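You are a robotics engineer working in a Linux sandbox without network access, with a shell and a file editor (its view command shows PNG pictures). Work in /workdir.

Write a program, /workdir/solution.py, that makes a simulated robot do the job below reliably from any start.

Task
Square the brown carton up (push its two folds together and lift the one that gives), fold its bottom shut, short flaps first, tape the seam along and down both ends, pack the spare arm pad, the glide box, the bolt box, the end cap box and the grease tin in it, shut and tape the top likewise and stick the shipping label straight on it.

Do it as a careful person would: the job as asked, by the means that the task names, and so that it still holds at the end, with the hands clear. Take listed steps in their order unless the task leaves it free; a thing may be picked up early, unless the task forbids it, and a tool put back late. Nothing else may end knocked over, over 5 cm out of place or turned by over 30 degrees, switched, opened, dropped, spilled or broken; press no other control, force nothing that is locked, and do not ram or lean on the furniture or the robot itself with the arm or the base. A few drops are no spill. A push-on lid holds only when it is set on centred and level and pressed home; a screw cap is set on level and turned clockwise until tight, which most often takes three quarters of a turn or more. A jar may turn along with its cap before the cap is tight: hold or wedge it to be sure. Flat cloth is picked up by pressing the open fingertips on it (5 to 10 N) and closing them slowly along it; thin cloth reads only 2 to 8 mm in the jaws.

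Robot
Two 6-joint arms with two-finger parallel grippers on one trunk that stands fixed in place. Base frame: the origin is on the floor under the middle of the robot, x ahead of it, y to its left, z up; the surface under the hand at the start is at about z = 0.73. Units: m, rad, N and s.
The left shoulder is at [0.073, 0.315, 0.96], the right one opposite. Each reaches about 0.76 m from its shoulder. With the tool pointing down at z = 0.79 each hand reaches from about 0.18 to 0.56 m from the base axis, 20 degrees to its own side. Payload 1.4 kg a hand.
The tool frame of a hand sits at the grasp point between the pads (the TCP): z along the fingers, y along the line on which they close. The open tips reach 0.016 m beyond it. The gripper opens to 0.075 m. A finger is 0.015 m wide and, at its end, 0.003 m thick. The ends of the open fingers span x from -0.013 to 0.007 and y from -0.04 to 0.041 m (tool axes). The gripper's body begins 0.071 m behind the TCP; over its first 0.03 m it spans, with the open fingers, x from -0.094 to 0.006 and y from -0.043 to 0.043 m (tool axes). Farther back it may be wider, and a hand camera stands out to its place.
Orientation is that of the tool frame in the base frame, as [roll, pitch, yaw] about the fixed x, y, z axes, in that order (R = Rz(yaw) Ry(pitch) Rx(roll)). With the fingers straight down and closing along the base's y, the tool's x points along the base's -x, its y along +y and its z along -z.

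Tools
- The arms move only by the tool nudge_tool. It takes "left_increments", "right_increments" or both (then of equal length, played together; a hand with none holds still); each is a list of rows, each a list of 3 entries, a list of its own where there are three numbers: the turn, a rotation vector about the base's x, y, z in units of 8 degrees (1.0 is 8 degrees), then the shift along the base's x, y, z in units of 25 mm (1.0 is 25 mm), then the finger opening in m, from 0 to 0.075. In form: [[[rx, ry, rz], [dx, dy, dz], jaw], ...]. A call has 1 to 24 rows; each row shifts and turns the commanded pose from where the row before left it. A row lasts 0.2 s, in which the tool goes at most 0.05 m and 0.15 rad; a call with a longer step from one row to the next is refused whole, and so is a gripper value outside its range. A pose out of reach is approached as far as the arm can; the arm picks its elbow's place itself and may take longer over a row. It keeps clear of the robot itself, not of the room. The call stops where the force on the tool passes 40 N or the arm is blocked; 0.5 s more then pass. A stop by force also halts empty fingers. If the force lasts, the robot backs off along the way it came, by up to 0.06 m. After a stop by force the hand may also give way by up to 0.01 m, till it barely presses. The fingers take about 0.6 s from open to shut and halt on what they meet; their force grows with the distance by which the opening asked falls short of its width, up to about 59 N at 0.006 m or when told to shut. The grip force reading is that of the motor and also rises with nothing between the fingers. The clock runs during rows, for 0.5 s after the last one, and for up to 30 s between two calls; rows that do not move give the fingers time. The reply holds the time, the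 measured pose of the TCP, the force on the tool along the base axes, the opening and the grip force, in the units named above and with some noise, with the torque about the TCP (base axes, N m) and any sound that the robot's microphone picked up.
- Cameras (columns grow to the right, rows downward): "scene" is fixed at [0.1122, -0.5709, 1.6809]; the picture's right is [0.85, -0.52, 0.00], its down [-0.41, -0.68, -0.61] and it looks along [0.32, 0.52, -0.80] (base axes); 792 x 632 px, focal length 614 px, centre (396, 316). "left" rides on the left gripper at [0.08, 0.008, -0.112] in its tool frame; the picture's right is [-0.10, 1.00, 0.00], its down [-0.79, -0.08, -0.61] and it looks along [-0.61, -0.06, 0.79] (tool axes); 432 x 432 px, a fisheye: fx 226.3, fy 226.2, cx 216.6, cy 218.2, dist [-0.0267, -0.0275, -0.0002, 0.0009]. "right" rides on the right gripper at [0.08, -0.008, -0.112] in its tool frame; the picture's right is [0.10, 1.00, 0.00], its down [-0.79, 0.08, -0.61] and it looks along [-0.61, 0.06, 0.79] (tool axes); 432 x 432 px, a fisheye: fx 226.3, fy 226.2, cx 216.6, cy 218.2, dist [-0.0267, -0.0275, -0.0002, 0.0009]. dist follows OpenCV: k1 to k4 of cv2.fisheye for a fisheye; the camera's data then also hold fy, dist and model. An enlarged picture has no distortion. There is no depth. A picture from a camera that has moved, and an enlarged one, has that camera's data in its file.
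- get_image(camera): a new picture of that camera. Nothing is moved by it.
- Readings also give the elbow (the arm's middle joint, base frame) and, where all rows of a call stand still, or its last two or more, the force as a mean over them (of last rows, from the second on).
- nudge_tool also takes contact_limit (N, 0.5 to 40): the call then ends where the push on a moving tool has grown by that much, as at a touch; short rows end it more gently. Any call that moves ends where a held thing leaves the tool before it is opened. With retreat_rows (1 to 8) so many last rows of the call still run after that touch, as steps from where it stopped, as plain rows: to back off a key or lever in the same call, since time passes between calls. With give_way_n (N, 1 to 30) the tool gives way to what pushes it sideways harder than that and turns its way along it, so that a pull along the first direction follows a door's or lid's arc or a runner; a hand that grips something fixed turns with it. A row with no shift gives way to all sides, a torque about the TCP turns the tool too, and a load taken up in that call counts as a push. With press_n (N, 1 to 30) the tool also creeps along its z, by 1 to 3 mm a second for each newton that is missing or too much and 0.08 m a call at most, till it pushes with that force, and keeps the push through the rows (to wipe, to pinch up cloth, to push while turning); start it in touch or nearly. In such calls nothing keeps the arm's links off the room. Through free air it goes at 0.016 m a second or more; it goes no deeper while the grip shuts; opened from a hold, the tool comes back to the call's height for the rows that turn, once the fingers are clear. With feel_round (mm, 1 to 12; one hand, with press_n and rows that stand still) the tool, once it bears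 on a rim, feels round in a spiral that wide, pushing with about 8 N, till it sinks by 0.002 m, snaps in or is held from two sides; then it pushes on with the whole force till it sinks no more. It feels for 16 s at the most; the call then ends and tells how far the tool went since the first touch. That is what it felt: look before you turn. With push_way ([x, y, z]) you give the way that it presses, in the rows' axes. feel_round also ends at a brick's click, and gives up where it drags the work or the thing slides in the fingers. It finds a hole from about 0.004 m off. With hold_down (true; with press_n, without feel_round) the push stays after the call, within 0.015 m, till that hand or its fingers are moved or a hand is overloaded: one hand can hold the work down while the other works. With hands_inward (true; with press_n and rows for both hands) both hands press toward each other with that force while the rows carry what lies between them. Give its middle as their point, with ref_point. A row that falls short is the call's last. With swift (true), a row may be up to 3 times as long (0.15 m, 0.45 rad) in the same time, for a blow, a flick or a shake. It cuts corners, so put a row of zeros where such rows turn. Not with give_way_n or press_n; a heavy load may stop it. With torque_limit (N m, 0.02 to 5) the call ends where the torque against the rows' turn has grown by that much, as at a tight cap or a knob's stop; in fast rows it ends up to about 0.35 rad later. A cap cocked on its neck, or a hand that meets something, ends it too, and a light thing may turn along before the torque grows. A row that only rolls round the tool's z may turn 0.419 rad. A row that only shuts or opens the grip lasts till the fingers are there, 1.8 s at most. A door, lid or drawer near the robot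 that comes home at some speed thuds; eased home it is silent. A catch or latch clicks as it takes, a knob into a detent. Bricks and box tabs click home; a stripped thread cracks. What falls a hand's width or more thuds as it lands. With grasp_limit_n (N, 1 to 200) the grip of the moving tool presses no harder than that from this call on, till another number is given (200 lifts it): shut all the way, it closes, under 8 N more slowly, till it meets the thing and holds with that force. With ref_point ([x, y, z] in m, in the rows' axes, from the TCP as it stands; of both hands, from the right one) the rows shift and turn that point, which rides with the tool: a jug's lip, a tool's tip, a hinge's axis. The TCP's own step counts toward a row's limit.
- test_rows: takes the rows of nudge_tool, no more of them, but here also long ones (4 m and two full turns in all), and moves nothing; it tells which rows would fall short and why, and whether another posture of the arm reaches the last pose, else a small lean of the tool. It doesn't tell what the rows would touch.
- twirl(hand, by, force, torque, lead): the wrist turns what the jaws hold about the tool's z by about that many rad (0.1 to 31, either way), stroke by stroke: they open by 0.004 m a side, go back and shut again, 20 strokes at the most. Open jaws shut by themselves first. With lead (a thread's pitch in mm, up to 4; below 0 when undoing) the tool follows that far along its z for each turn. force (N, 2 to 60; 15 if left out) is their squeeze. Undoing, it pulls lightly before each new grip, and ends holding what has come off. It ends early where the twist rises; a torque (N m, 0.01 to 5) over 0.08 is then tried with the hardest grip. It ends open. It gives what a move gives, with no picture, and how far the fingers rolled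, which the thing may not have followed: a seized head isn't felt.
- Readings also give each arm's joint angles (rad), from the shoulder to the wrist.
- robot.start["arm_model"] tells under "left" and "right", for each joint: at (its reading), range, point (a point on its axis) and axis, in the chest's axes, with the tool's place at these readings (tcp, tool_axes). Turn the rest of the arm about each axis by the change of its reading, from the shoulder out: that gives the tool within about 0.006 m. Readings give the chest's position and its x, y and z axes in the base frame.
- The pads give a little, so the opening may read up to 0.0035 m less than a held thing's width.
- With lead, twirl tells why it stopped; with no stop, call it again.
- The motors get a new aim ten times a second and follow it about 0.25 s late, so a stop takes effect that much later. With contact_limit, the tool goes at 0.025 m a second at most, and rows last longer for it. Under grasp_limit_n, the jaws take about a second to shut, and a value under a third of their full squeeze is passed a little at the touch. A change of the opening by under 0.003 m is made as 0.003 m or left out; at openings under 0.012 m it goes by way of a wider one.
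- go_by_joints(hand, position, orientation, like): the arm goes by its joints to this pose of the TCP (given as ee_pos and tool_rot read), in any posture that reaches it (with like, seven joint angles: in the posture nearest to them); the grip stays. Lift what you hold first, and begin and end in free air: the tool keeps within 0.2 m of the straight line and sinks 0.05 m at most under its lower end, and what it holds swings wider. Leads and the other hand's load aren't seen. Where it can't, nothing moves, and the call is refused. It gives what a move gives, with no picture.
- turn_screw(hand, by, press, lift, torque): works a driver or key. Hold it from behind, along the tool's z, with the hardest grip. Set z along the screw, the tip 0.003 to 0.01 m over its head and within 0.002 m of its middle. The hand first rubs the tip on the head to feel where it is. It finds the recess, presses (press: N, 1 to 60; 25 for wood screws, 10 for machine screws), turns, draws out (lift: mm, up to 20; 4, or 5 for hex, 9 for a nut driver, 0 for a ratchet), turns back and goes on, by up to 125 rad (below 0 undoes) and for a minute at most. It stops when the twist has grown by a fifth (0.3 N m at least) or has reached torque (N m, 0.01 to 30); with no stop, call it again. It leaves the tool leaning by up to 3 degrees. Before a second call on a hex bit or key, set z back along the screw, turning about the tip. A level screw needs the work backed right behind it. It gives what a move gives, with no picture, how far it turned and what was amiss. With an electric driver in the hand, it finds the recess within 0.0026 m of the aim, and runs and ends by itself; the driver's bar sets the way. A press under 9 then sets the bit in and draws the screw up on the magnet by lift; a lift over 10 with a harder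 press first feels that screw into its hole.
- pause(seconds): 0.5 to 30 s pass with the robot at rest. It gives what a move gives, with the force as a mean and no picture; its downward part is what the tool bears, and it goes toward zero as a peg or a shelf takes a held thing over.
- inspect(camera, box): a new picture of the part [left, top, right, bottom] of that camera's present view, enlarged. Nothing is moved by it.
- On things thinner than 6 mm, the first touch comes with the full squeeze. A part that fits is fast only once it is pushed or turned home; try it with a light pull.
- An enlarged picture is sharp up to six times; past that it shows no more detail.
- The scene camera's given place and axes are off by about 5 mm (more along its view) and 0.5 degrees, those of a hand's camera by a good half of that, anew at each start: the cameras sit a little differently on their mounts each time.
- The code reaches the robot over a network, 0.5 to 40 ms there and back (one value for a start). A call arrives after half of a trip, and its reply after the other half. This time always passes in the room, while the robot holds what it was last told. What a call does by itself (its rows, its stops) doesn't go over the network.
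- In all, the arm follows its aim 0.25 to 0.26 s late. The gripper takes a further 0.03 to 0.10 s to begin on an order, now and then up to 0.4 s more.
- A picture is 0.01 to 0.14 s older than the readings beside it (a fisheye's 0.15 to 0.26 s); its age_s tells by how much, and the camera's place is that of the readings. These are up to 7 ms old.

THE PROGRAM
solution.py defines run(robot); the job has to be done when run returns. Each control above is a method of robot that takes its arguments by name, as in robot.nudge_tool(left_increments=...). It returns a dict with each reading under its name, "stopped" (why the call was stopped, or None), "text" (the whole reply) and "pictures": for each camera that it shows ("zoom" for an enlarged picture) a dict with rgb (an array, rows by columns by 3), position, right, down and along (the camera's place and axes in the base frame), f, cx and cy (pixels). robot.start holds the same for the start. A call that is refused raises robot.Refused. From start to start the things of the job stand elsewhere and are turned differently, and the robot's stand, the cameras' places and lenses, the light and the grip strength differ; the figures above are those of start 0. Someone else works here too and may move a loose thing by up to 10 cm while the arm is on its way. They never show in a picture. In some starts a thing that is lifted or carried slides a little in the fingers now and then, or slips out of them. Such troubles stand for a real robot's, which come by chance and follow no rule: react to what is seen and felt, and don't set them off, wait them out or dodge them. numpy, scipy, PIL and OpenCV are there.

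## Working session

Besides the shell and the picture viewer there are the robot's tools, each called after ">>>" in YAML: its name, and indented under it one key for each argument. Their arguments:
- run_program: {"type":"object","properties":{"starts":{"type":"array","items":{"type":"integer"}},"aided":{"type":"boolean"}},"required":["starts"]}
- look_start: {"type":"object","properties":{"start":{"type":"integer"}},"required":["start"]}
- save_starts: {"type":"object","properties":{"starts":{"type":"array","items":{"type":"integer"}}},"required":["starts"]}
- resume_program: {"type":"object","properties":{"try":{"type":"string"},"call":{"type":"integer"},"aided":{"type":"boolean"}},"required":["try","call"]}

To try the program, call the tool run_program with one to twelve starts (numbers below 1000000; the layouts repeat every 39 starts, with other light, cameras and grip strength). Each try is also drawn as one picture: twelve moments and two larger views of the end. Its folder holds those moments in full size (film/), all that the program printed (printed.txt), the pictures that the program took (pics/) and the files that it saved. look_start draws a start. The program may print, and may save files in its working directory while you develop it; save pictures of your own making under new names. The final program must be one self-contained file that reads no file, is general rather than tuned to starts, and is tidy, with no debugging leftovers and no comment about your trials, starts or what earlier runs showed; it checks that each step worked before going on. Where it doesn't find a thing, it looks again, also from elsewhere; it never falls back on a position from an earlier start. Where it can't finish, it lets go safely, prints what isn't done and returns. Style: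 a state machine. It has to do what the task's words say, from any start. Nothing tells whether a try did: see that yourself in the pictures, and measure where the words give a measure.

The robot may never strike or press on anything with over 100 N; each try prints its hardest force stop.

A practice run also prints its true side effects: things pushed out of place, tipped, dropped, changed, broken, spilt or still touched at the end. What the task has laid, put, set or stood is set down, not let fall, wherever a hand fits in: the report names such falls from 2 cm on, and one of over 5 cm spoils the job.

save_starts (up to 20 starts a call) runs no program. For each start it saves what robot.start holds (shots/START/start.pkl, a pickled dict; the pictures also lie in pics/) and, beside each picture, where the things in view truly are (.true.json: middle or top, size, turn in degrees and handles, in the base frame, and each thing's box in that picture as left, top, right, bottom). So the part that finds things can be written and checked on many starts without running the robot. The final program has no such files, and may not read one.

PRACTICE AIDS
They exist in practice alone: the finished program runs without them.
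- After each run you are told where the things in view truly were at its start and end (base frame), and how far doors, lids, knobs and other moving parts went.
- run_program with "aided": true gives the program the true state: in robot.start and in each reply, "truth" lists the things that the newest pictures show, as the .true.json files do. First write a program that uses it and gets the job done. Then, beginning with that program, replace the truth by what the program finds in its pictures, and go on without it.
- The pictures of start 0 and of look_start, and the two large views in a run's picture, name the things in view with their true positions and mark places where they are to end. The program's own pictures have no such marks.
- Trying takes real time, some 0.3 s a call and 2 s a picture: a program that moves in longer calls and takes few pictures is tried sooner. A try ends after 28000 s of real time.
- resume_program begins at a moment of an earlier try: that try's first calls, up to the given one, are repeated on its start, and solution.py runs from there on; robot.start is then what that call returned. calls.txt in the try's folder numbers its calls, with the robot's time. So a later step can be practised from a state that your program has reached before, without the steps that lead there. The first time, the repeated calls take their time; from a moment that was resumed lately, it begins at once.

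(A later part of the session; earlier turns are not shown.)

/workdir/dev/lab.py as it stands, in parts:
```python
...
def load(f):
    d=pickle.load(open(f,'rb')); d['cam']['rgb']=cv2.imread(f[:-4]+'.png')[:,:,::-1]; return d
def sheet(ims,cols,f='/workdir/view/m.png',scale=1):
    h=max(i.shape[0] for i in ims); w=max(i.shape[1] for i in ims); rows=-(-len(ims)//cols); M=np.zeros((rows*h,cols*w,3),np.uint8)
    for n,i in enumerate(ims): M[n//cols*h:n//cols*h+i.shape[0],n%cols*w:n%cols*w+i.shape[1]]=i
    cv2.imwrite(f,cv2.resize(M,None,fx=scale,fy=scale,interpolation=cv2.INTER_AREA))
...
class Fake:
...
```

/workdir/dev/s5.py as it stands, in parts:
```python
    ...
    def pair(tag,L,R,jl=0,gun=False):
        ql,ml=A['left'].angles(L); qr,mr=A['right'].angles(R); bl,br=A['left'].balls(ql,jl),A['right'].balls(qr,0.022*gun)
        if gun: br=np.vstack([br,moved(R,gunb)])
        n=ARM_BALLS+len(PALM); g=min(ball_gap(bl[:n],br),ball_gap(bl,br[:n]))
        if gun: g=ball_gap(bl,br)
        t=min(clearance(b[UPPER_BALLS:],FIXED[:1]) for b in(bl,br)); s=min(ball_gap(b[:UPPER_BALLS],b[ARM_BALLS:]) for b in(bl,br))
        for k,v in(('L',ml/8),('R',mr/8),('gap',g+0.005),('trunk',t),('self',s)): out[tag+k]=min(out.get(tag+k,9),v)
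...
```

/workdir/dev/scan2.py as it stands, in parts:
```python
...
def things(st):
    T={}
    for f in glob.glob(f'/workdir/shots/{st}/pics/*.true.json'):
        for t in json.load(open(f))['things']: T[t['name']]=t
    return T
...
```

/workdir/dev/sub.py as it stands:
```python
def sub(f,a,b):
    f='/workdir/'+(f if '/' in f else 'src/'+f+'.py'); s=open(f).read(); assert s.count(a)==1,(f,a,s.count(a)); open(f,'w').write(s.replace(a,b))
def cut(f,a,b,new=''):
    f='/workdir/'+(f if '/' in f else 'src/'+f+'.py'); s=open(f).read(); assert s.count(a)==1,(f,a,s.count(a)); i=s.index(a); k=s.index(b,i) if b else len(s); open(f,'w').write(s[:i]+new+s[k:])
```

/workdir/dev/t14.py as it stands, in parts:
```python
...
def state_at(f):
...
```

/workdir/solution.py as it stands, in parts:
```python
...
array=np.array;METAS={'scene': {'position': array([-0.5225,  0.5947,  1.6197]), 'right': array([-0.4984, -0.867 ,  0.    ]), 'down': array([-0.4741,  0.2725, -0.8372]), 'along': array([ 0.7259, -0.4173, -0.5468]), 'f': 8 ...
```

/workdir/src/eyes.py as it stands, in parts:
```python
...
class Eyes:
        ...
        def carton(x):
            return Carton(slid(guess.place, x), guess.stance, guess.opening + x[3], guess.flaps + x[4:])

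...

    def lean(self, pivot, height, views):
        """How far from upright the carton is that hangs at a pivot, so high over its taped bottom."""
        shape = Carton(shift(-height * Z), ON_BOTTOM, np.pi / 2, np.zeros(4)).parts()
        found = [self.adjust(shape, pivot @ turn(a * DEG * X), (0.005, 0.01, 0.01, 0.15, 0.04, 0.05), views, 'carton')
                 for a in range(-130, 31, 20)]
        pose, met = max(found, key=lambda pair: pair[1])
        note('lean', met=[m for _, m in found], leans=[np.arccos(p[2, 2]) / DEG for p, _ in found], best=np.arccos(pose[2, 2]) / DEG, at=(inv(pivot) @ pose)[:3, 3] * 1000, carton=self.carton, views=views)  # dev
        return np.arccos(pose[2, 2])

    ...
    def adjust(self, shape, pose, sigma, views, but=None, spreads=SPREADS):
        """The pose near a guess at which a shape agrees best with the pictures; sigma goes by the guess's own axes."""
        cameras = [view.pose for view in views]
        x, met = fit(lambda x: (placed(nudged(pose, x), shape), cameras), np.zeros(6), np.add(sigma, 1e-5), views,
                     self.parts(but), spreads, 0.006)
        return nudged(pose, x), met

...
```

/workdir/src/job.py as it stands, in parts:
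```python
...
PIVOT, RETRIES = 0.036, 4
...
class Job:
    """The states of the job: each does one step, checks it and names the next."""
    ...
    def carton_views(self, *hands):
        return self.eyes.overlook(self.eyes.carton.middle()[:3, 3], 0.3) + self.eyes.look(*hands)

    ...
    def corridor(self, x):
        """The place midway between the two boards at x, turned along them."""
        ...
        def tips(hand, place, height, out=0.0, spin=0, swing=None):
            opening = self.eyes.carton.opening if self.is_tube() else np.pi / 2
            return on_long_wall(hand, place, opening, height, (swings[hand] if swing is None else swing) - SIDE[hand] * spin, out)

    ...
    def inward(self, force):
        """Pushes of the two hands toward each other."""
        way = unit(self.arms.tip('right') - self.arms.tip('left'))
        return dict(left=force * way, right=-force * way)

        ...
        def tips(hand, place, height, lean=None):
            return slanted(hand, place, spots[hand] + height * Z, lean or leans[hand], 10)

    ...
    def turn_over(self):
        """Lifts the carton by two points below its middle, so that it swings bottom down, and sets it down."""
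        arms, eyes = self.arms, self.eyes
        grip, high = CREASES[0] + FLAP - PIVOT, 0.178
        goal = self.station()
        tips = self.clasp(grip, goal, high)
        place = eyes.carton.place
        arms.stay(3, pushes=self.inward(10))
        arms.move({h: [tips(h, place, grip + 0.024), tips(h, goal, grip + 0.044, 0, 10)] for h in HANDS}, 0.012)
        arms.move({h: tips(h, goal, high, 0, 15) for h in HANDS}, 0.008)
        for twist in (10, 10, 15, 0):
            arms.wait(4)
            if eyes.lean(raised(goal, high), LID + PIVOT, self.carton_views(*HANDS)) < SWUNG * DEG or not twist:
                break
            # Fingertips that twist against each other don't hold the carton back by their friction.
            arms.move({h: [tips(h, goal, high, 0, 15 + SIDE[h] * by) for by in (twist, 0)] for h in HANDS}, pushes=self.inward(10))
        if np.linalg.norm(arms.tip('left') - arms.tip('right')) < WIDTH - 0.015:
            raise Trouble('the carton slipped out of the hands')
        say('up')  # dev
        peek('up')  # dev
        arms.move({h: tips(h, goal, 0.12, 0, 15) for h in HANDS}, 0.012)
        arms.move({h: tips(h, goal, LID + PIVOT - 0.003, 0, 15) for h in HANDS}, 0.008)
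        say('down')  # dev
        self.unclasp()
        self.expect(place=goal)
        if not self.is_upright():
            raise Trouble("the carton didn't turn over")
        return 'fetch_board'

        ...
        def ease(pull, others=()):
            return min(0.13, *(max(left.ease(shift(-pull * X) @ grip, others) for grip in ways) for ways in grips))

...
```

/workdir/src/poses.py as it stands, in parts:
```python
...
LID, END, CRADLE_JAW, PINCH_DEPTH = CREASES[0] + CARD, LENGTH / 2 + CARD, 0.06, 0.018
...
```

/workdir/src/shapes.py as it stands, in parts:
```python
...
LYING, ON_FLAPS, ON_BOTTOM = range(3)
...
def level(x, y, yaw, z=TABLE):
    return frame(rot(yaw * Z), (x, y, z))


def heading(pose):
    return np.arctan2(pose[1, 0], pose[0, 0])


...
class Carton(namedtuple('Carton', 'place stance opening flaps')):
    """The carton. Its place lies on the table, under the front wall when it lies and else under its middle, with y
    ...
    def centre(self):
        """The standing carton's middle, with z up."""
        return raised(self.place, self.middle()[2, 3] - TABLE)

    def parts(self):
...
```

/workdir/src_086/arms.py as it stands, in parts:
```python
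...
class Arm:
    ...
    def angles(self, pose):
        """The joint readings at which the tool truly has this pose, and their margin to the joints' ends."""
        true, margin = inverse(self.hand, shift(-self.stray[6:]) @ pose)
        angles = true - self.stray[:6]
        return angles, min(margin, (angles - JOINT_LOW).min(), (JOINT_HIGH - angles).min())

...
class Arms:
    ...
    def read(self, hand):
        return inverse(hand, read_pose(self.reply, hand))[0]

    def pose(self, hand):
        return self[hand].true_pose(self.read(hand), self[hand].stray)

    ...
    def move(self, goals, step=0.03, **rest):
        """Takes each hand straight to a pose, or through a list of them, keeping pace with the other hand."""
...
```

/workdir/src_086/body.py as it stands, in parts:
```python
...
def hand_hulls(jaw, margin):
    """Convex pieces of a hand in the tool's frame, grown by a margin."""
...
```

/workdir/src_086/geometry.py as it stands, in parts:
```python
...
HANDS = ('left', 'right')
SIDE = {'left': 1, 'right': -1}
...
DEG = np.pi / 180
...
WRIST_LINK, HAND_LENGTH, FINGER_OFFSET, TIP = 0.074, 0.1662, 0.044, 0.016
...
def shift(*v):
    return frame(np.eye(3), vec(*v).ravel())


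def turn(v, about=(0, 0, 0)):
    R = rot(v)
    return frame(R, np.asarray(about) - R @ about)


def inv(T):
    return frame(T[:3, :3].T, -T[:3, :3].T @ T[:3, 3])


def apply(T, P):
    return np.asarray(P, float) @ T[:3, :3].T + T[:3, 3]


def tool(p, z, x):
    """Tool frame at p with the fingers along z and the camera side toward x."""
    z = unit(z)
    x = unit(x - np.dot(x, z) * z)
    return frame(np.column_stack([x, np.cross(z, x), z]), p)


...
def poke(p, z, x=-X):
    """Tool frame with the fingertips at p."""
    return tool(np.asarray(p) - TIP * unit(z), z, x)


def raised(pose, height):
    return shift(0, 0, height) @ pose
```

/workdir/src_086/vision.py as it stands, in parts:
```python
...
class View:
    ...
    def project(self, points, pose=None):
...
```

>>> resume_program:
  try: "086_start49"
  call: 324
  aided: true

```text
start 49: the program ran to its end; ended at 506 s after 28 calls; force stops 0; side effects: none; picture: runs/088_start49/film.png
truly, at the start (base frame, m): brown carton middle [0.416, -0.033, 0.732], turned -83.0 degrees; spare arm pad middle [0.599, 0.223, 0.754], turned -105.0 degrees; brown carton inside top [0.372, -0.038, 0.818], turned -83.0 degrees; glide box middle [0.406, 0.316, 0.761], turned -105.0 degrees; bolt box middle [0.499, 0.296, 0.757], turned -105.0 degrees; end cap box middle [0.382, 0.224, 0.759], turned -15.0 degrees; grease tin middle [0.485, 0.202, 0.757], turned -105.0 degrees; shipping label middle [0.515, -0.559, 0.817], turned -92.0 degrees; brown carton back bottom flap middle [0.345, -0.213, 0.742], turned to 0.0 degrees (shut 90.0, open 0.0); brown carton front bottom flap middle [0.323, -0.044, 0.732], turned to 0.0 degrees (shut 90.0, open 0.0); brown carton left bottom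 flap middle [0.323, -0.009, 0.739], turned to 0.0 degrees (shut 90.0, open 0.0); brown carton right bottom flap middle [0.353, -0.247, 0.735], turned to -0.0 degrees (shut 90.0, open 0.0); brown carton back wall middle [0.438, -0.201, 0.742], turned to 178.0 degrees (shut 90.0, open 0.0); brown carton left wall middle [0.412, 0.002, 0.739], turned to 2.0 degrees (shut 90.0, open 0.0); brown carton back top flap middle [0.531, -0.189, 0.742], turned to 0.0 degrees (shut 90.0, open 0.0); brown carton front top flap middle [0.51, -0.021, 0.732], turned to 0.0 degrees (shut 90.0, open 0.0)
truly, at the end (base frame, m): brown carton middle [0.361, -0.11, 0.782], turned 145.0 degrees; spare arm pad middle [0.599, 0.223, 0.754], turned -105.0 degrees; glide box middle [0.406, 0.316, 0.761], turned -105.0 degrees; bolt box middle [0.499, 0.296, 0.757], turned -105.0 degrees; end cap box middle [0.382, 0.224, 0.759], turned -15.0 degrees; grease tin middle [0.485, 0.202, 0.757], turned -105.0 degrees; shipping label middle [0.515, -0.56, 0.817], turned -92.0 degrees; brown carton front top flap middle [0.362, -0.11, 0.876], turned to 0.5 degrees (shut 90.0, open 0.0); brown carton back top flap middle [0.456, 0.034, 0.876], turned to 0.9 degrees (shut 90.0, open 0.0); brown carton back wall middle [0.457, 0.035, 0.782], turned to 92.2 degrees (shut 90.0, open 0.0); brown carton left top flap middle [0.508, -0.108, 0.872], turned to -0.0 degrees (shut 90.0, open 0.0); brown carton right top flap middle [0.309, 0.033, 0.872], turned to 0.0 degrees (shut 90.0, open 0.0); brown carton left wall middle [0.508, -0.108, 0.782], turned to 87.8 degrees (shut 90.0, open 0.0); brown carton right wall middle [0.31, 0.033, 0.782], turned to 87.8 degrees (shut 90.0, open 0.0); order board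 middle [0.507, 0.248, 0.736], turned -105.0 degrees; red tape gun middle [0.361, -0.515, 0.771], turned 35.0 degrees
truly, parts that move: brown carton back bottom flap turns from 90 (shut) to 0 (open) degrees: 0 at the start, -2.5 to 90.3 on the way, 90.2 at the end; brown carton front bottom flap turns from 90 (shut) to 0 (open) degrees: 0 at the start, -1.5 to 90.4 on the way, 90.2 at the end; brown carton left bottom flap turns from 90 (shut) to 0 (open) degrees: 0 at the start, -0.6 to 153.2 on the way, 89.9 at the end; brown carton right bottom flap turns from 90 (shut) to 0 (open) degrees: -0 at the start, -0.8 to 146.9 on the way, 90 at the end; brown carton back wall turns from 90 (shut) to 0 (open) degrees: 178 at the start, 45 to 178 on the way, 92.2 at the end; brown carton left wall turns from 90 (shut) to 0 (open) degrees: 2 at the start, 2 to 135 on the way, 87.8 at the end; brown carton back top flap turns from 90 (shut) to 0 (open) degrees: 0 at the start, 0 to 3.5 on the way, 0.9 at the end; brown carton front top flap turns from 90 (shut) to 0 (open) degrees: 0 at the start, -1.9 to 2.3 on the way, 0.5 at the end
Not done: pack the spare arm pad, pack the glide box, pack the bolt box, pack the end cap box, pack the grease tin, put the order board back, fold the top shut, tape the top, put the tape gun back, stick the label on.
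```

```bash
cd /workdir; cut -c1-260 runs/088_start49/log.txt; dev/pc 088_start49 400 3 333 334 335 338 339 340
```

```text
328 carton met [0.50] at 0.440 -0.043 58 open 87 flaps 92/90/92/90 err [0.1 1.2 0.6] 1.3 tilt -0 open 87.9 bot 90/93/90/91 top 0/-0/1/0
339 lean met [0.31 0.15 0.18 0.17 0.20 0.13 0.16 0.20 0.30] leans [132.79 114.49 90.76 62.34 51.05 30.35 8.19 14.28 43.25] best 132.79 at [-5.1 -0.2 4.6] at 0.440 -0.043 58 open 87 flaps 92/90/92/90 err [ 9.8 29.6 -66.5] 16.8 tilt 45 open 87.8 bot 90/92/90/90 
344 lean met [0.13 0.11 0.13 0.08 0.12 0.29 0.19 0.13 0.16] leans [129.77 109.03 86.04 69.67 48.22 16.68 10.05 9.10 17.43] best 16.68 at [ -3.5 13.5 -11.2] at 0.440 -0.043 58 open 87 flaps 92/90/92/90 err [25. 12.7 9.6] -2.1 tilt 13 open 87.8 bot 90/90/90/90 t
344    up l dp [-13 1 -18] F [-5.2 -6.4 2.1] jaw 0.0
344    up r dp [12 0 10] F [ 4.9 7.5 -1.4] jaw 0.0
345    up T[0.415 -0.056 0.858] a[-0.10 0.26 0.96] b-120 tilt 13 open 87.8 bot 90/90/90/90 top 0/-0/1/0 F [-5 -6 2] [ 5 7 -1]
347    down l dp [-12 0 8] F [-4.9 -8.4 -2.1] jaw 0.0
347    down r dp [ 7 0 10] F [ 7.1 9.2 -2.2] jaw 0.0
352 carton met [0.43 0.42 0.40 0.41] at 0.413 -0.045 54 open 87 flaps -0/-0/0/0 err [ 5.3 -3.2 0.7] 0.6 tilt 0 open 87.8 bot 90/90/90/90 top 0/-0/1/0
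352 carton met [0.57] at 0.408 -0.042 55 open 91 flaps -0/-2/2/-1 err [0.1 0.5 0.7] 0.7 tilt 0 open 87.8 bot 90/90/90/90 top 0/-0/1/0
352 == fetch_board t=506
```

View /workdir/view/m.png

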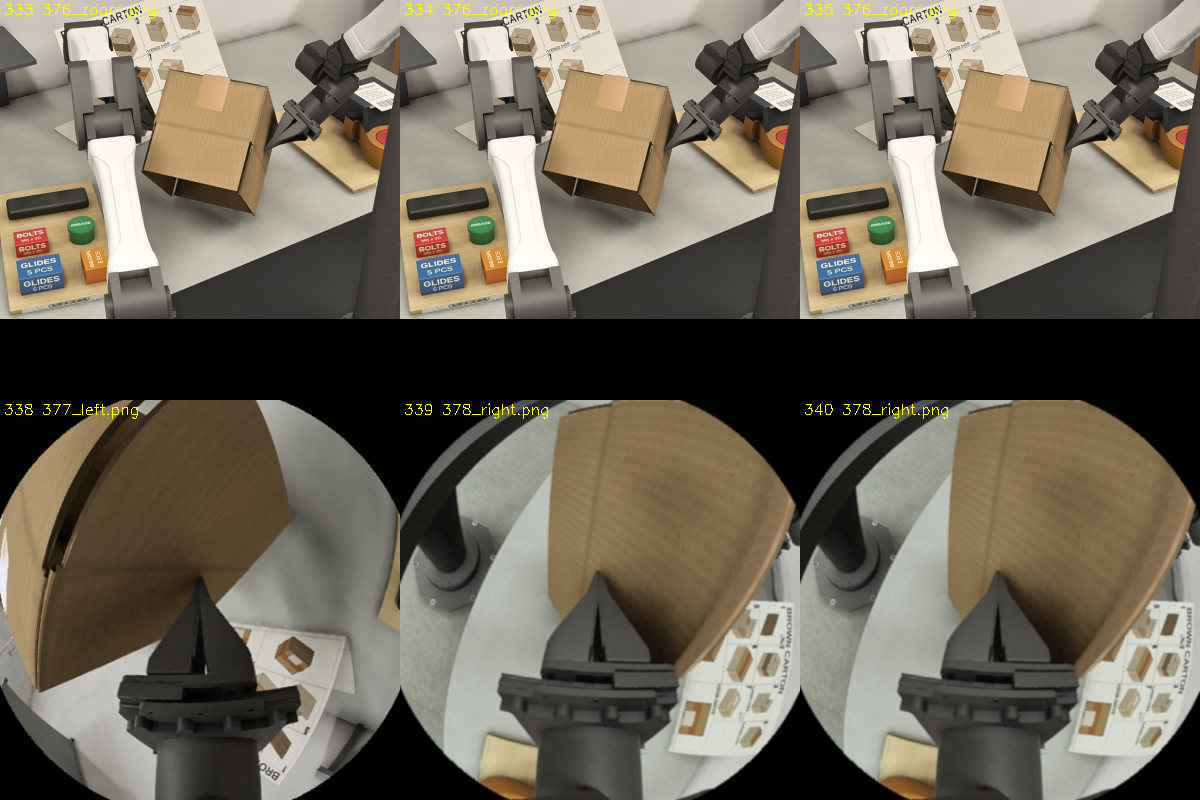

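```bash
cd /workdir; cat > /tmp/e.py <<'E'
exec(open('/workdir/dev/sub.py').read())
cut('eyes',"    def lean(self, pivot, height, views):","        pose, met = max(found, key=lambda pair: pair[1])\n        note('lean'",'''    def lean(self, height, views):
        """How far from upright the carton is that hangs between the fingertips, which are so high over its bottom."""
        left, right = map(self.arms.tip, HANDS)
        pivot = tool((left + right) / 2, np.cross(left - right, np.cross(Z, left - right)), left - right)
        shape = Carton(shift(-height * Z), ON_BOTTOM, np.pi / 2, np.zeros(4)).parts()
        found = [self.adjust(shape, pivot @ turn(a * DEG * X), (0.005, 0.01, 0.01, 0.15, 0.06, 0.06), views, 'carton')
                 for a in range(-135, 31, 15)]
''')
sub('job',"eyes.lean(raised(goal, high), LID + PIVOT, self.carton_views(*HANDS))","eyes.lean(LID + PIVOT, self.carton_views(*HANDS))")
sub('job',"            arms.move({h: [tips(h, goal, high, 0, 15 + SIDE[h] * by) for by in (twist, 0)] for h in HANDS}, pushes=self.inward(10))\n","            for by in (twist, 0, 0):\n                arms.move({h: tips(h, goal, high, 0, 15 + SIDE[h] * by) for h in HANDS}, pushes=self.inward(10))\n")
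E
python3 /tmp/e.py; cat > dev/t42.py <<'E'
__name__='x'
exec(open('/workdir/dev/t14.py').read())
np.set_printoptions(precision=2,suppress=True,linewidth=200)
def note(tag,met=None,leans=None,at=None,best=None,**k): print(np.round(met,2),np.round(leans),at,best)
for f in sorted(glob.glob('/workdir/runs/%s/n*_lean.pkl'%sys.argv[1])):
    j,V,st=state_at(f); t=time.time(); j.eyes.lean(LID+PIVOT,V); print(f,time.time()-t)
E
python3 dev/t42.py '088*'
```

```text
[0.38 0.36 0.16 0.16 0.16 0.16 0.33 0.23 0.11 0.16 0.17 0.34] [133. 131. 106.  90.  67.  59.  45.  34.  18.   1.  15.  44.] [-3.66  0.29 -0.6 ] 133.10067709494194
/workdir/runs/088_start49/n0339_lean.pkl 9.578282833099365
[0.3  0.36 0.44 0.32 0.32 0.33 0.2  0.5  0.5  0.47 0.24 0.36] [133. 123. 101.  82.  82.  60.  44.  16.  16.  14.  15.  22.] [-0.41  6.33 -6.15] 15.799650826344129
/workdir/runs/088_start49/n0344_lean.pkl 9.468052864074707
```

```bash
cd /workdir; sed -i 's/            arms.wait(4)$/            arms.wait(8)/' src/job.py; python3 dev/build.py resume=086_start51:label "STATE=dict(STATE,state='draw_label')" LABEL_SLACK=0.0001
```

```text
resume 086_start51 call 814
```

>>> resume_program:
  try: "086_start51"
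  call: 814
  aided: true

```text
start 51: the program ran to its end; ended at 1191 s after 68 calls; force stops 0; side effects: none; picture: runs/089_start51/film.png
truly, at the start (base frame, m): brown carton middle [0.377, -0.034, 0.732], turned -86.0 degrees; spare arm pad middle [0.523, 0.229, 0.754], turned -98.0 degrees; brown carton inside top [0.333, -0.037, 0.818], turned -86.0 degrees; glide box middle [0.321, 0.297, 0.761], turned -98.0 degrees; bolt box middle [0.415, 0.29, 0.757], turned -98.0 degrees; end cap box middle [0.308, 0.203, 0.759], turned -8.0 degrees; grease tin middle [0.413, 0.194, 0.757], turned -98.0 degrees; shipping label middle [0.488, -0.537, 0.817], turned -83.0 degrees; brown carton front bottom flap middle [0.284, -0.041, 0.732], turned to 0.0 degrees (shut 90.0, open 0.0); brown carton left bottom flap middle [0.285, -0.006, 0.739], turned to 0.0 degrees (shut 90.0, open 0.0); brown carton back bottom flap middle [0.296, -0.21, 0.742], turned to 0.0 degrees (shut 90.0, open 0.0); brown carton left wall middle [0.374, 0.001, 0.739], turned to 2.0 degrees (shut 90.0, open 0.0); brown carton back wall middle [0.39, -0.203, 0.742], turned to 178.0 degrees (shut 90.0, open 0.0); brown carton right bottom flap middle [0.303, -0.245, 0.735], turned to -0.0 degrees (shut 90.0, open 0.0); brown carton right wall middle [0.392, -0.239, 0.735], turned to 2.0 degrees (shut 90.0, open 0.0); brown carton front top flap middle [0.471, -0.027, 0.732], turned to 0.0 degrees (shut 90.0, open 0.0)
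truly, at the end (base frame, m): brown carton middle [0.486, -0.145, 0.782], turned -178.0 degrees; shipping label middle [0.486, -0.104, 0.835], turned -88.0 degrees; red tape gun middle [0.453, -0.391, 0.771], turned 3.0 degrees; teal work t-shirt middle [0.427, 0.573, 0.774], its own corners (two of the hem, then the upper outer ends) [[0.333, 0.564, 0.734], [0.437, 0.592, 0.732], [0.346, 0.444, 0.742], [0.358, 0.632, 0.731]], the middle of its top edge [0.537, 0.54, 0.734], 12% lying open; packing board middle [0.468, -0.473, 0.736], turned -84.0 degrees; label feeder middle [0.516, -0.538, 0.779], turned -84.0 degrees; order board middle [0.429, 0.242, 0.736], turned -98.0 degrees; brown carton front top flap middle [0.484, -0.102, 0.833], turned to 90.3 degrees (shut 90.0, open 0.0); brown carton right top flap middle [0.402, -0.06, 0.826], turned to 93.9 degrees (shut 90.0, open 0.0); brown carton right wall middle [0.359, -0.063, 0.782], turned to 88.9 degrees (shut 90.0, open 0.0); brown carton front bottom flap middle [0.484, -0.102, 0.732], turned to 90.0 degrees (shut 90.0, open 0.0)
truly, parts that move: brown carton front bottom flap turns from 90 (shut) to 0 (open) degrees: 0 at the start, -1.8 to 90.4 on the way, 90 at the end; brown carton left bottom flap turns from 90 (shut) to 0 (open) degrees: 0 at the start, -0.9 to 150.9 on the way, 89.7 at the end; brown carton back bottom flap turns from 90 (shut) to 0 (open) degrees: 0 at the start, -1.5 to 90.5 on the way, 90 at the end; brown carton left wall turns from 90 (shut) to 0 (open) degrees: 2 at the start, 2 to 135 on the way, 88.9 at the end; brown carton back wall turns from 90 (shut) to 0 (open) degrees: 178 at the start, 45 to 178 on the way, 91.1 at the end; brown carton right bottom flap turns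 from 90 (shut) to 0 (open) degrees: -0 at the start, -1 to 157.8 on the way, 89.7 at the end; brown carton right wall turns from 90 (shut) to 0 (open) degrees: 2 at the start, 2 to 135 on the way, 88.9 at the end; brown carton front top flap turns from 90 (shut) to 0 (open) degrees: 0 at the start, -1.8 to 90.4 on the way, 90.3 at the end
draw_label: stopped in row 1 (right hand): the held thing left the tool; the commanded pose is now the measured one
The job is done.
```

```bash
cd /workdir; cut -c1-230 runs/089_start51/log.txt; grep -n "lay_label\|draw_label\|def lean" src/*.py | cut -c1-120
```

```text
817 find met [0.75] label at 0.485 -0.541 0.818 6 err -1.6 0.4 1.3 mm -0.1 deg
824    ! nudge_tool {'stopped': 'stopped in row 1 (right hand): the held thing left the tool; the commanded pose is now the measured one', 'stopped in row 1 (right hand)': 'the held thing le
825    TROUBLE draw_label stopped in row 1 (right hand): the held thing left the tool; the commanded pose is now the measured one T[0.478 -0.061 0.782] a[-0.00 -0.00 1.00] b-87 tilt 0 open 88.9 bot 90/90/90/90 top 90/92/90/94 F [ 
825 == recover t=1109
835 carton met [0.71] at 0.478 -0.061 92 open 91 flaps 93/90/96/91 err [0.4 0. 0.9] -0.5 tilt 0 open 88.9 bot 90/90/90/90 top 90/92/90/94
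835 == draw_label t=1122
838 find met [0.84] label at 0.485 -0.544 0.820 6 err -3.6 -1.1 2.2 mm 0.2 deg
845    pinch slope 36 r dp [ 0 -2 15] F [ 6.1 -4.9 -5.3] jaw 0.4
849 == lay_label t=1142
853 carton met [0.51] at 0.479 -0.057 92 open 91 flaps 93/90/96/91 err [1.3 3.8 0.9] -0.5 tilt 0 open 88.9 bot 90/90/90/90 top 90/92/90/94
855    over T[0.478 -0.061 0.782] a[0.00 0.00 1.00] b-88 tilt -0 open 88.9 bot 90/90/90/90 top 90/92/90/94 F [ 2 -1 -2] [1 0 0]
858 laid met 0.13 off [10.5 -0.8 0.1] turn 0.25 label at 0.491 -0.102 0.838 2 err 0.1 3.8 -13.9 mm -1.1 deg
861    tacked T[0.478 -0.061 0.782] a[-0.00 -0.00 1.00] b-88 tilt 0 open 88.9 bot 90/90/90/90 top 90/91/90/94 F [ 2 -4 -12] [-1 -1 -3]
864    let go T[0.478 -0.061 0.782] a[-0.00 -0.00 1.00] b-88 tilt 0 open 88.9 bot 90/90/90/90 top 90/91/90/94 F [ 2 -3 -11] [-2 -1 -1]
866 == press_label t=1167
869 find met [0.32 0.32] label at 0.483 -0.101 0.837 2 err -0.4 5.2 2.3 mm 0.2 deg
882 carton met [0.62] at 0.478 -0.060 92 open 91 flaps 93/90/96/91 err [0.7 1.1 0.9] -0.4 tilt 0 open 88.9 bot 90/90/90/90 top 90/91/90/94
882 == None t=1191 rss 163
src/arms.py:113:    def leant(self, pose, margin, most):
src/eyes.py:186:    def lean(self, height, views):
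src/job.py:805:        return 'draw_label'
src/job.py:807:    def draw_label(self):
src/job.py:831:        return 'lay_label'
src/job.py:833:    def lay_label(self):
```

```bash
cd /workdir; sed -n 2p runs/089_start51/log.txt | cut -c1-900; sed -n 1,14p runs/089_start51/calls.txt | cut -c1-200; dev/pc 089_start51 400 4 816 817 825 837 847 848 855 857 858 861 864 868
```

```text
824    ! nudge_tool {'stopped': 'stopped in row 1 (right hand): the held thing left the tool; the commanded pose is now the measured one', 'stopped in row 1 (right hand)': 'the held thing le
1 3.6 s nudge_tool
2 3.7 s get_image
3 3.7 s get_image
4 3.8 s get_image
5 13.2 s nudge_tool
6 13.2 s get_image
7 13.2 s get_image
8 17.1 s nudge_tool
9 17.1 s get_image
10 17.1 s get_image
11 20.4 s nudge_tool
12 23.5 s nudge_tool
13 23.5 s get_image
14 23.5 s get_image
```

View /workdir/view/m.png

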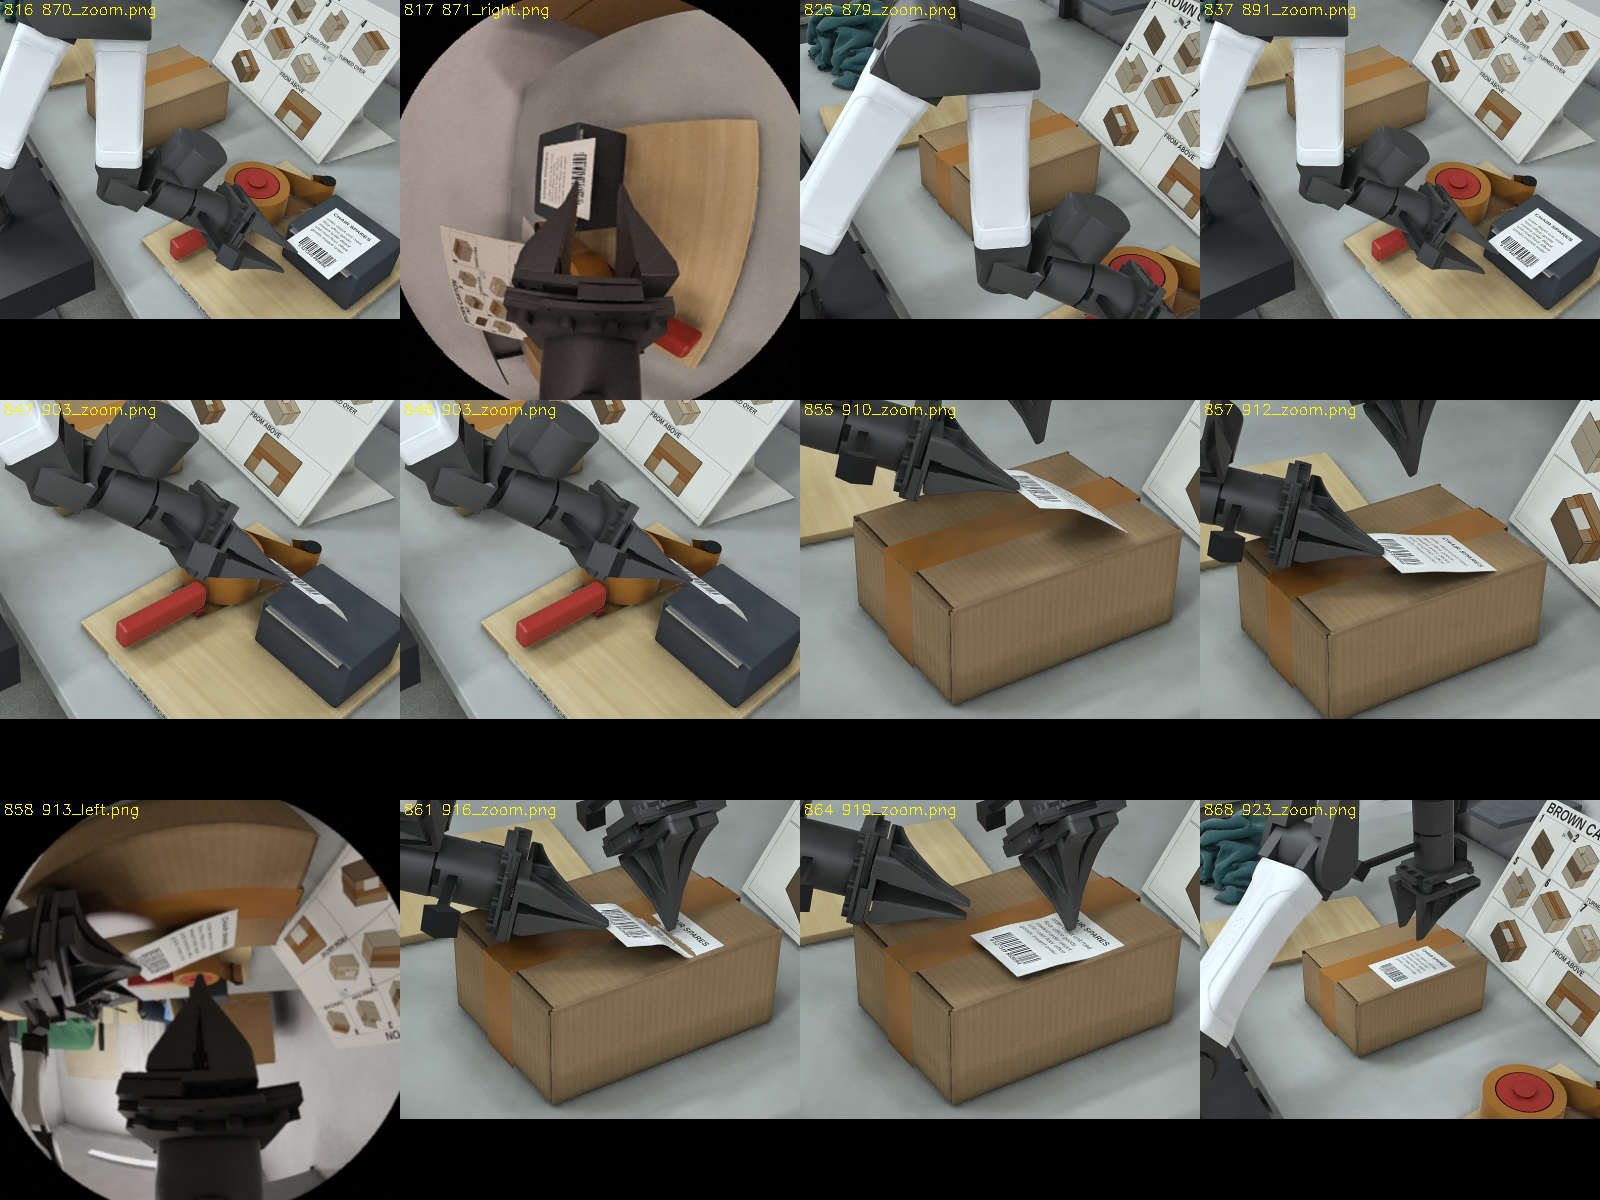

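```bash
cd /workdir; cat > dev/t43.py <<'E'
__name__='x'
exec(open('/workdir/dev/t14.py').read())
np.set_printoptions(precision=3,suppress=True,linewidth=200)
ims=[]
for f in sys.argv[1:]:
  for f in sorted(glob.glob('/workdir/runs/'+f+'/n*_laid.pkl')):
    j,V,st=state_at(f); a=j.arms['right']; spot=j.eyes.carton.centre()@shift(-0.044,0,LID)@turn(-np.pi/2*Z)
    T=j.arms.pose('right'); print(apply(inv(spot),apply(T,TIP*Z))*1000,apply(inv(spot),apply(a.goal,TIP*Z))*1000,(inv(spot)@T)[:3,2],j.arms.read('right'),a.angles(a.goal),a.stray)
    for v in V:
        im=v.rgb[:,:,::-1].copy()
        for hull in hand_hulls(0.0,0.0):
            cv2.polylines(im,[cv2.convexHull(v.project(apply(T,hull)).astype(np.int32))],True,(0,255,0))
        cv2.polylines(im,[v.project(apply(spot,np.array([[x*.057,y*.038,0] for x,y in((1,1),(1,-1),(-1,-1),(-1,1))]))).astype(np.int32)],True,(0,0,255))
        ims.append(cv2.resize(im,None,fx=700/max(im.shape),fy=700/max(im.shape)))
sheet(ims,2)
E
python3 dev/t43.py 089_start51; grep -n "JOINT_LOW" src/geometry.py src/body.py | head -3
```

```text
[-37.44   -0.161  27.807] [-39.   0.   7.] [ 0.807 -0.538 -0.244] [ 0.931  0.764  1.813  0.184 -1.301 -0.501] (array([ 0.93 ,  0.803,  1.803,  0.202, -1.255, -0.492]), np.float64(0.272525650884746)) [-0.003  0.001  0.003  0.041 -0.009  0.     0.01   0.001 -0.001]
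src/geometry.py:17:JOINT_LOW = np.array([-2.5, -1.536, 0.035, -1.536, -1.536, -2.059])
src/geometry.py:102:    return q, min((q - JOINT_LOW).min(), (JOINT_HIGH - q).min(), 2.5 * (0.985 - c))
```

View /workdir/view/m.png

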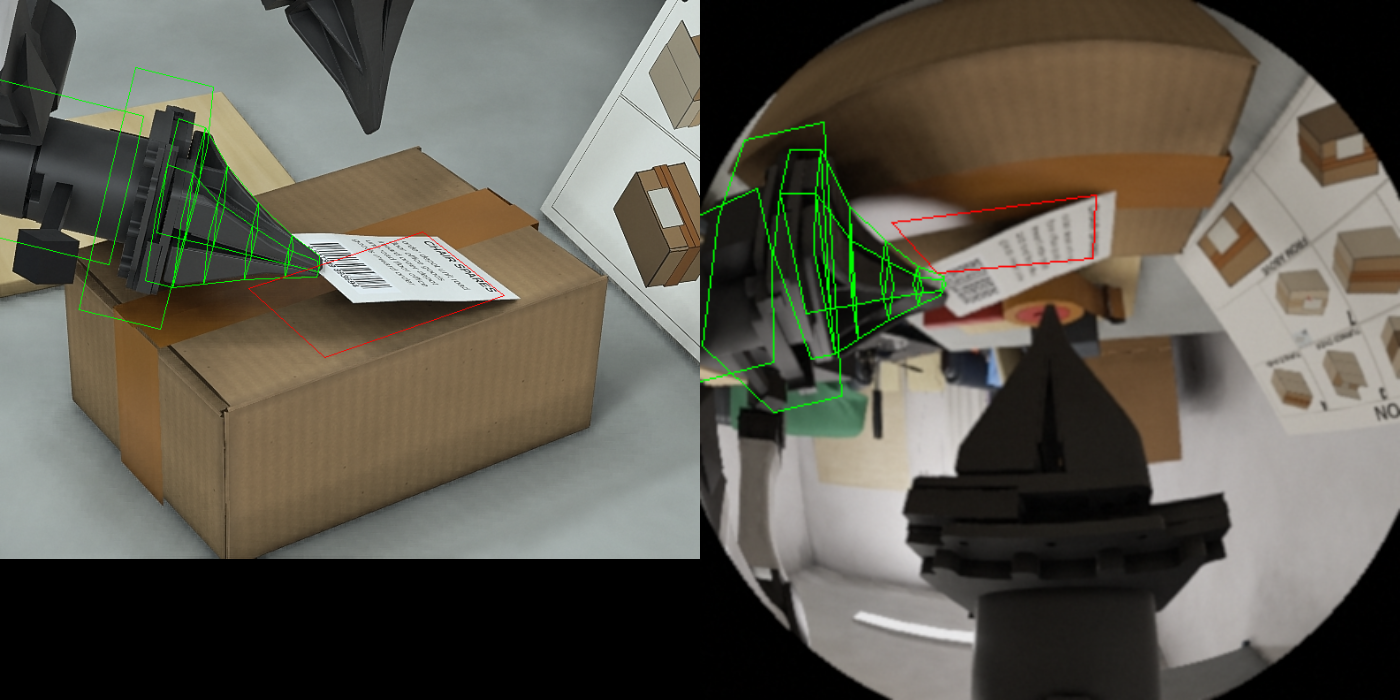

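```bash
cd /workdir; cat > dev/t41.py <<'E'
__name__='x'
exec(open('/workdir/dev/t30.py').read())
np.set_printoptions(precision=2,suppress=True,linewidth=200)
def g(s,y,c): return turn(s*DEG*Y,-0.019*X)@turn(y*DEG*Z,-0.039*X)@poke(-0.039*X,X,c*Y)
seen={}
for R in sorted(glob.glob('/workdir/runs/0[78][0-9]_start*')):
    try:
        st=pickle.load(open(R+'/marks.pkl','rb'))['turn_gun']; seen[int(R.split('start')[1])%39]=(R,st)
    except Exception: continue
for L,(R,st) in sorted(seen.items()):
    j=Job(Fake(L)); j.eyes.things=st['eyes']['things']; a=j.arms['right']; lab=j.eyes.things['label']
    y=np.clip(j.corridor(0.48)[1,3],-0.06,0.04); j.eyes.carton=c=Carton(level(0.48,y,(98+100*y)*DEG),ON_BOTTOM,np.pi/2,np.full(4,np.pi/2))
    spot=c.centre()@shift(-0.044,0,LID)@turn(-np.pi/2*Z); O=j.eyes.parts('label'); out=[]
    for cam in (-1,1):
        row=[]
        for yaw in (24,16,8,0,-8,-16,-24,-32):
            pk=[min(a.ease(lab@shift(-b,0,-0.02*np.sin(s*DEG))@g(s,yaw,cam),O) for b in (0,0.04)) for s in (20,28,36,44,52)]
            pl=[a.ease(spot@g(s,yaw,cam),O) for s in (20,28,36,44,52)]
            row.append('%3.0f/%3.0f'%(100*max(pk),100*max(pl))+('*%d%d'%(np.argmax(np.array(pk)>.06),np.argmax(np.array(pl)>.04)) if max(pk)>.06 and max(pl)>.04 else '   '))
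        out.append(' '.join(row))
    print('%2d'%L,lab[:2,3],'%3.0f'%(heading(lab)/DEG),out[0]); print(' '*20,out[1])
E
python3 dev/t41.py
```

```text
 0 [ 0.52 -0.48]  -1  -5/ 22     11/ 23*01  15/ 23*01  19/ 23*01  23/ 19*12  23/ 15*12  17/ 10*13  11/  5*24
                      26/ 18*02  29/ 20*01  32/ 19*01  34/ 15*01  35/  9*01  34/  4     32/ -2     25/-29   
 1 [ 0.54 -0.49]   7 -40/ 22    -11/ 23      6/ 23     16/ 23*01  16/ 19*02  16/ 15*12  16/ 10*13  11/  5*24
                      26/ 18*02  29/ 20*01  32/ 19*01  35/ 14*01  35/  9*01  34/  3     32/ -4     25/-32   
 2 [ 0.53 -0.49]   4 -31/ 22     -6/ 23     10/ 23*01  15/ 23*01  17/ 19*02  17/ 15*12  17/ 10*13  11/  5*24
                      26/ 18*02  29/ 20*01  32/ 20*01  35/ 14*01  35/  8*01  34/  2     32/ -7     25/-36   
 3 [ 0.58 -0.47]  -0  11/ 22*01  22/ 23*01  23/ 23*01  25/ 23*01  28/ 19*02  22/ 15*02  17/ 10*13  11/  5*24
                      26/ 18*02  29/ 20*01  32/ 19*01  35/ 14*01  35/  9*01  34/  3     32/ -4     24/-31   
 4 [ 0.54 -0.51]   5 -41/ 22    -12/ 23      5/ 23     16/ 23*01  15/ 19*02  15/ 15*02  14/ 10*13  11/  5*24
                      26/ 18*02  29/ 20*01  32/ 20*01  35/ 14*01  35/  8*01  34/  2     32/ -7     25/-36   
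 5 [ 0.53 -0.52]  -0 -17/ 22      3/ 23     16/ 23*01  16/ 23*01  19/ 19*02  19/ 15*12  17/ 10*13  11/  5*24
                      26/ 18*02  29/ 20*01  32/ 20*01  35/ 14*01  35/  8*01  34/  2     32/ -7     25/-36   
 6 [ 0.53 -0.33]   2  26/ 22*01  33/ 23*11  35/ 23*11  34/ 23*11  28/ 19*12  22/ 15*12  17/ 10*13  11/  5*24
                      26/ 18*02  29/ 20*01  32/ 20*01  34/ 16*11  35/ 11*11  34/  6*11  32/  1     25/-22   
 7 [ 0.42 -0.55]   1 -72/ 22    -56/ 23    -35/ 23    -12/ 23     -4/ 19      0/ 15      4/ 10      9/  5*34
                      25/ 18*02  28/ 20*01  30/ 20*01  34/ 14*11  34/  8*21  30/  2     27/ -8     25/-37   
 8 [ 0.55 -0.51]  -9  18/ 22*01  22/ 23*01  27/ 23*01  30/ 23*01  28/ 19*02  22/ 15*02  17/ 10*13  11/  5*24
                      26/ 18*02  29/ 20*01  32/ 20*01  35/ 14*01  35/  8*01  34/  2     32/ -7     25/-36   
 9 [ 0.57 -0.4 ]  -2  25/ 22*01  31/ 23*01  34/ 23*01  34/ 23*01  28/ 19*02  23/ 15*02  17/ 10*13  11/  5*24
                      26/ 18*02  29/ 20*01  32/ 20*01  35/ 16*01  35/ 11*01  34/  6*01  32/  1     25/-22   
10 [ 0.51 -0.57]  -3 -32/ 22     -6/ 23      9/ 23*01  10/ 23*01  16/ 19*02  15/ 15*02  17/ 10*13  11/  5*24
                      26/ 18*02  29/ 20*01  32/ 20*01  35/ 14*01  35/  8*01  34/  2     32/ -8     25/-37   
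11 [ 0.53 -0.55]   4 -48/ 22    -19/ 23      0/ 23     12/ 23*01  13/ 19*02  12/ 15*02  13/ 10*13  11/  5*24
                      26/ 18*02  29/ 20*01  32/ 20*01  35/ 14*01  35/  8*01  34/  2     32/ -8     25/-37   
12 [ 0.48 -0.54]   7 -67/ 22    -51/ 23    -24/ 23     -4/ 23      1/ 19      8/ 15*12   8/ 10*13   8/  5*24
                      26/ 18*02  29/ 20*01  32/ 20*01  35/ 14*01  35/  8*01  34/  2     32/ -8     25/-37   
13 [ 0.51 -0.56]  -1 -39/ 22    -11/ 23      6/ 23     11/ 23*01  16/ 19*02  15/ 15*02  15/ 10*13  11/  5*24
                      26/ 18*02  29/ 20*01  32/ 20*01  35/ 14*01  34/  8*01  34/  2     32/ -8     25/-37   
14 [ 0.63 -0.49]  16 -50/ 22    -20/ 23     -1/ 23     10/ 23*01  13/ 19*02  12/ 15*02  11/ 10*13   9/  5*24
                      22/ 18*02  29/ 20*01  32/ 19*01  35/ 14*01  35/  8*01  34/  2     32/ -5     25/-34   
15 [ 0.58 -0.36]   1  27/ 22*01  32/ 23*01  35/ 23*01  33/ 23*01  28/ 19*02  22/ 15*02  17/ 10*13  11/  5*24
                      26/ 18*02  29/ 20*01  32/ 20*01  35/ 16*01  35/ 11*01  34/  6*01  32/  1     25/-22   
16 [ 0.59 -0.56]   2 -22/ 22     -1/ 23     12/ 23*01  18/ 23*01  16/ 19*02  15/ 15*02  15/ 10*13  11/  5*24
                      26/ 18*02  29/ 20*01  32/ 20*01  35/ 14*01  35/  8*01  34/  2     32/ -8     25/-37   
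17 [ 0.51 -0.47]  -6  10/ 22*01  17/ 23*01  24/ 23*11  30/ 23*11  28/ 19*12  22/ 15*12  17/ 10*13  11/  5*24
                      26/ 18*02  29/ 20*01  32/ 20*01  34/ 15*01  35/ 10*01  34/  5*11  32/ -1     25/-26   
18 [ 0.48 -0.56]   0 -55/ 22    -32/ 23     -8/ 23      2/ 23      8/ 19*12  10/ 15*12  11/ 10*13  11/  5*24
                      26/ 18*02  29/ 20*01  32/ 20*01  35/ 14*01  35/  8*11  34/  2     32/ -8     25/-37   
19 [ 0.48 -0.36] -17  32/ 22*21  33/ 23*21  34/ 23*21  33/ 23*11  28/ 19*12  22/ 15*02  17/ 10*13  11/  5*24
                      25/ 18*22  27/ 20*21  30/ 20*21  33/ 16*21  33/ 11*21  23/  6*21  11/  1      4/-22   
```

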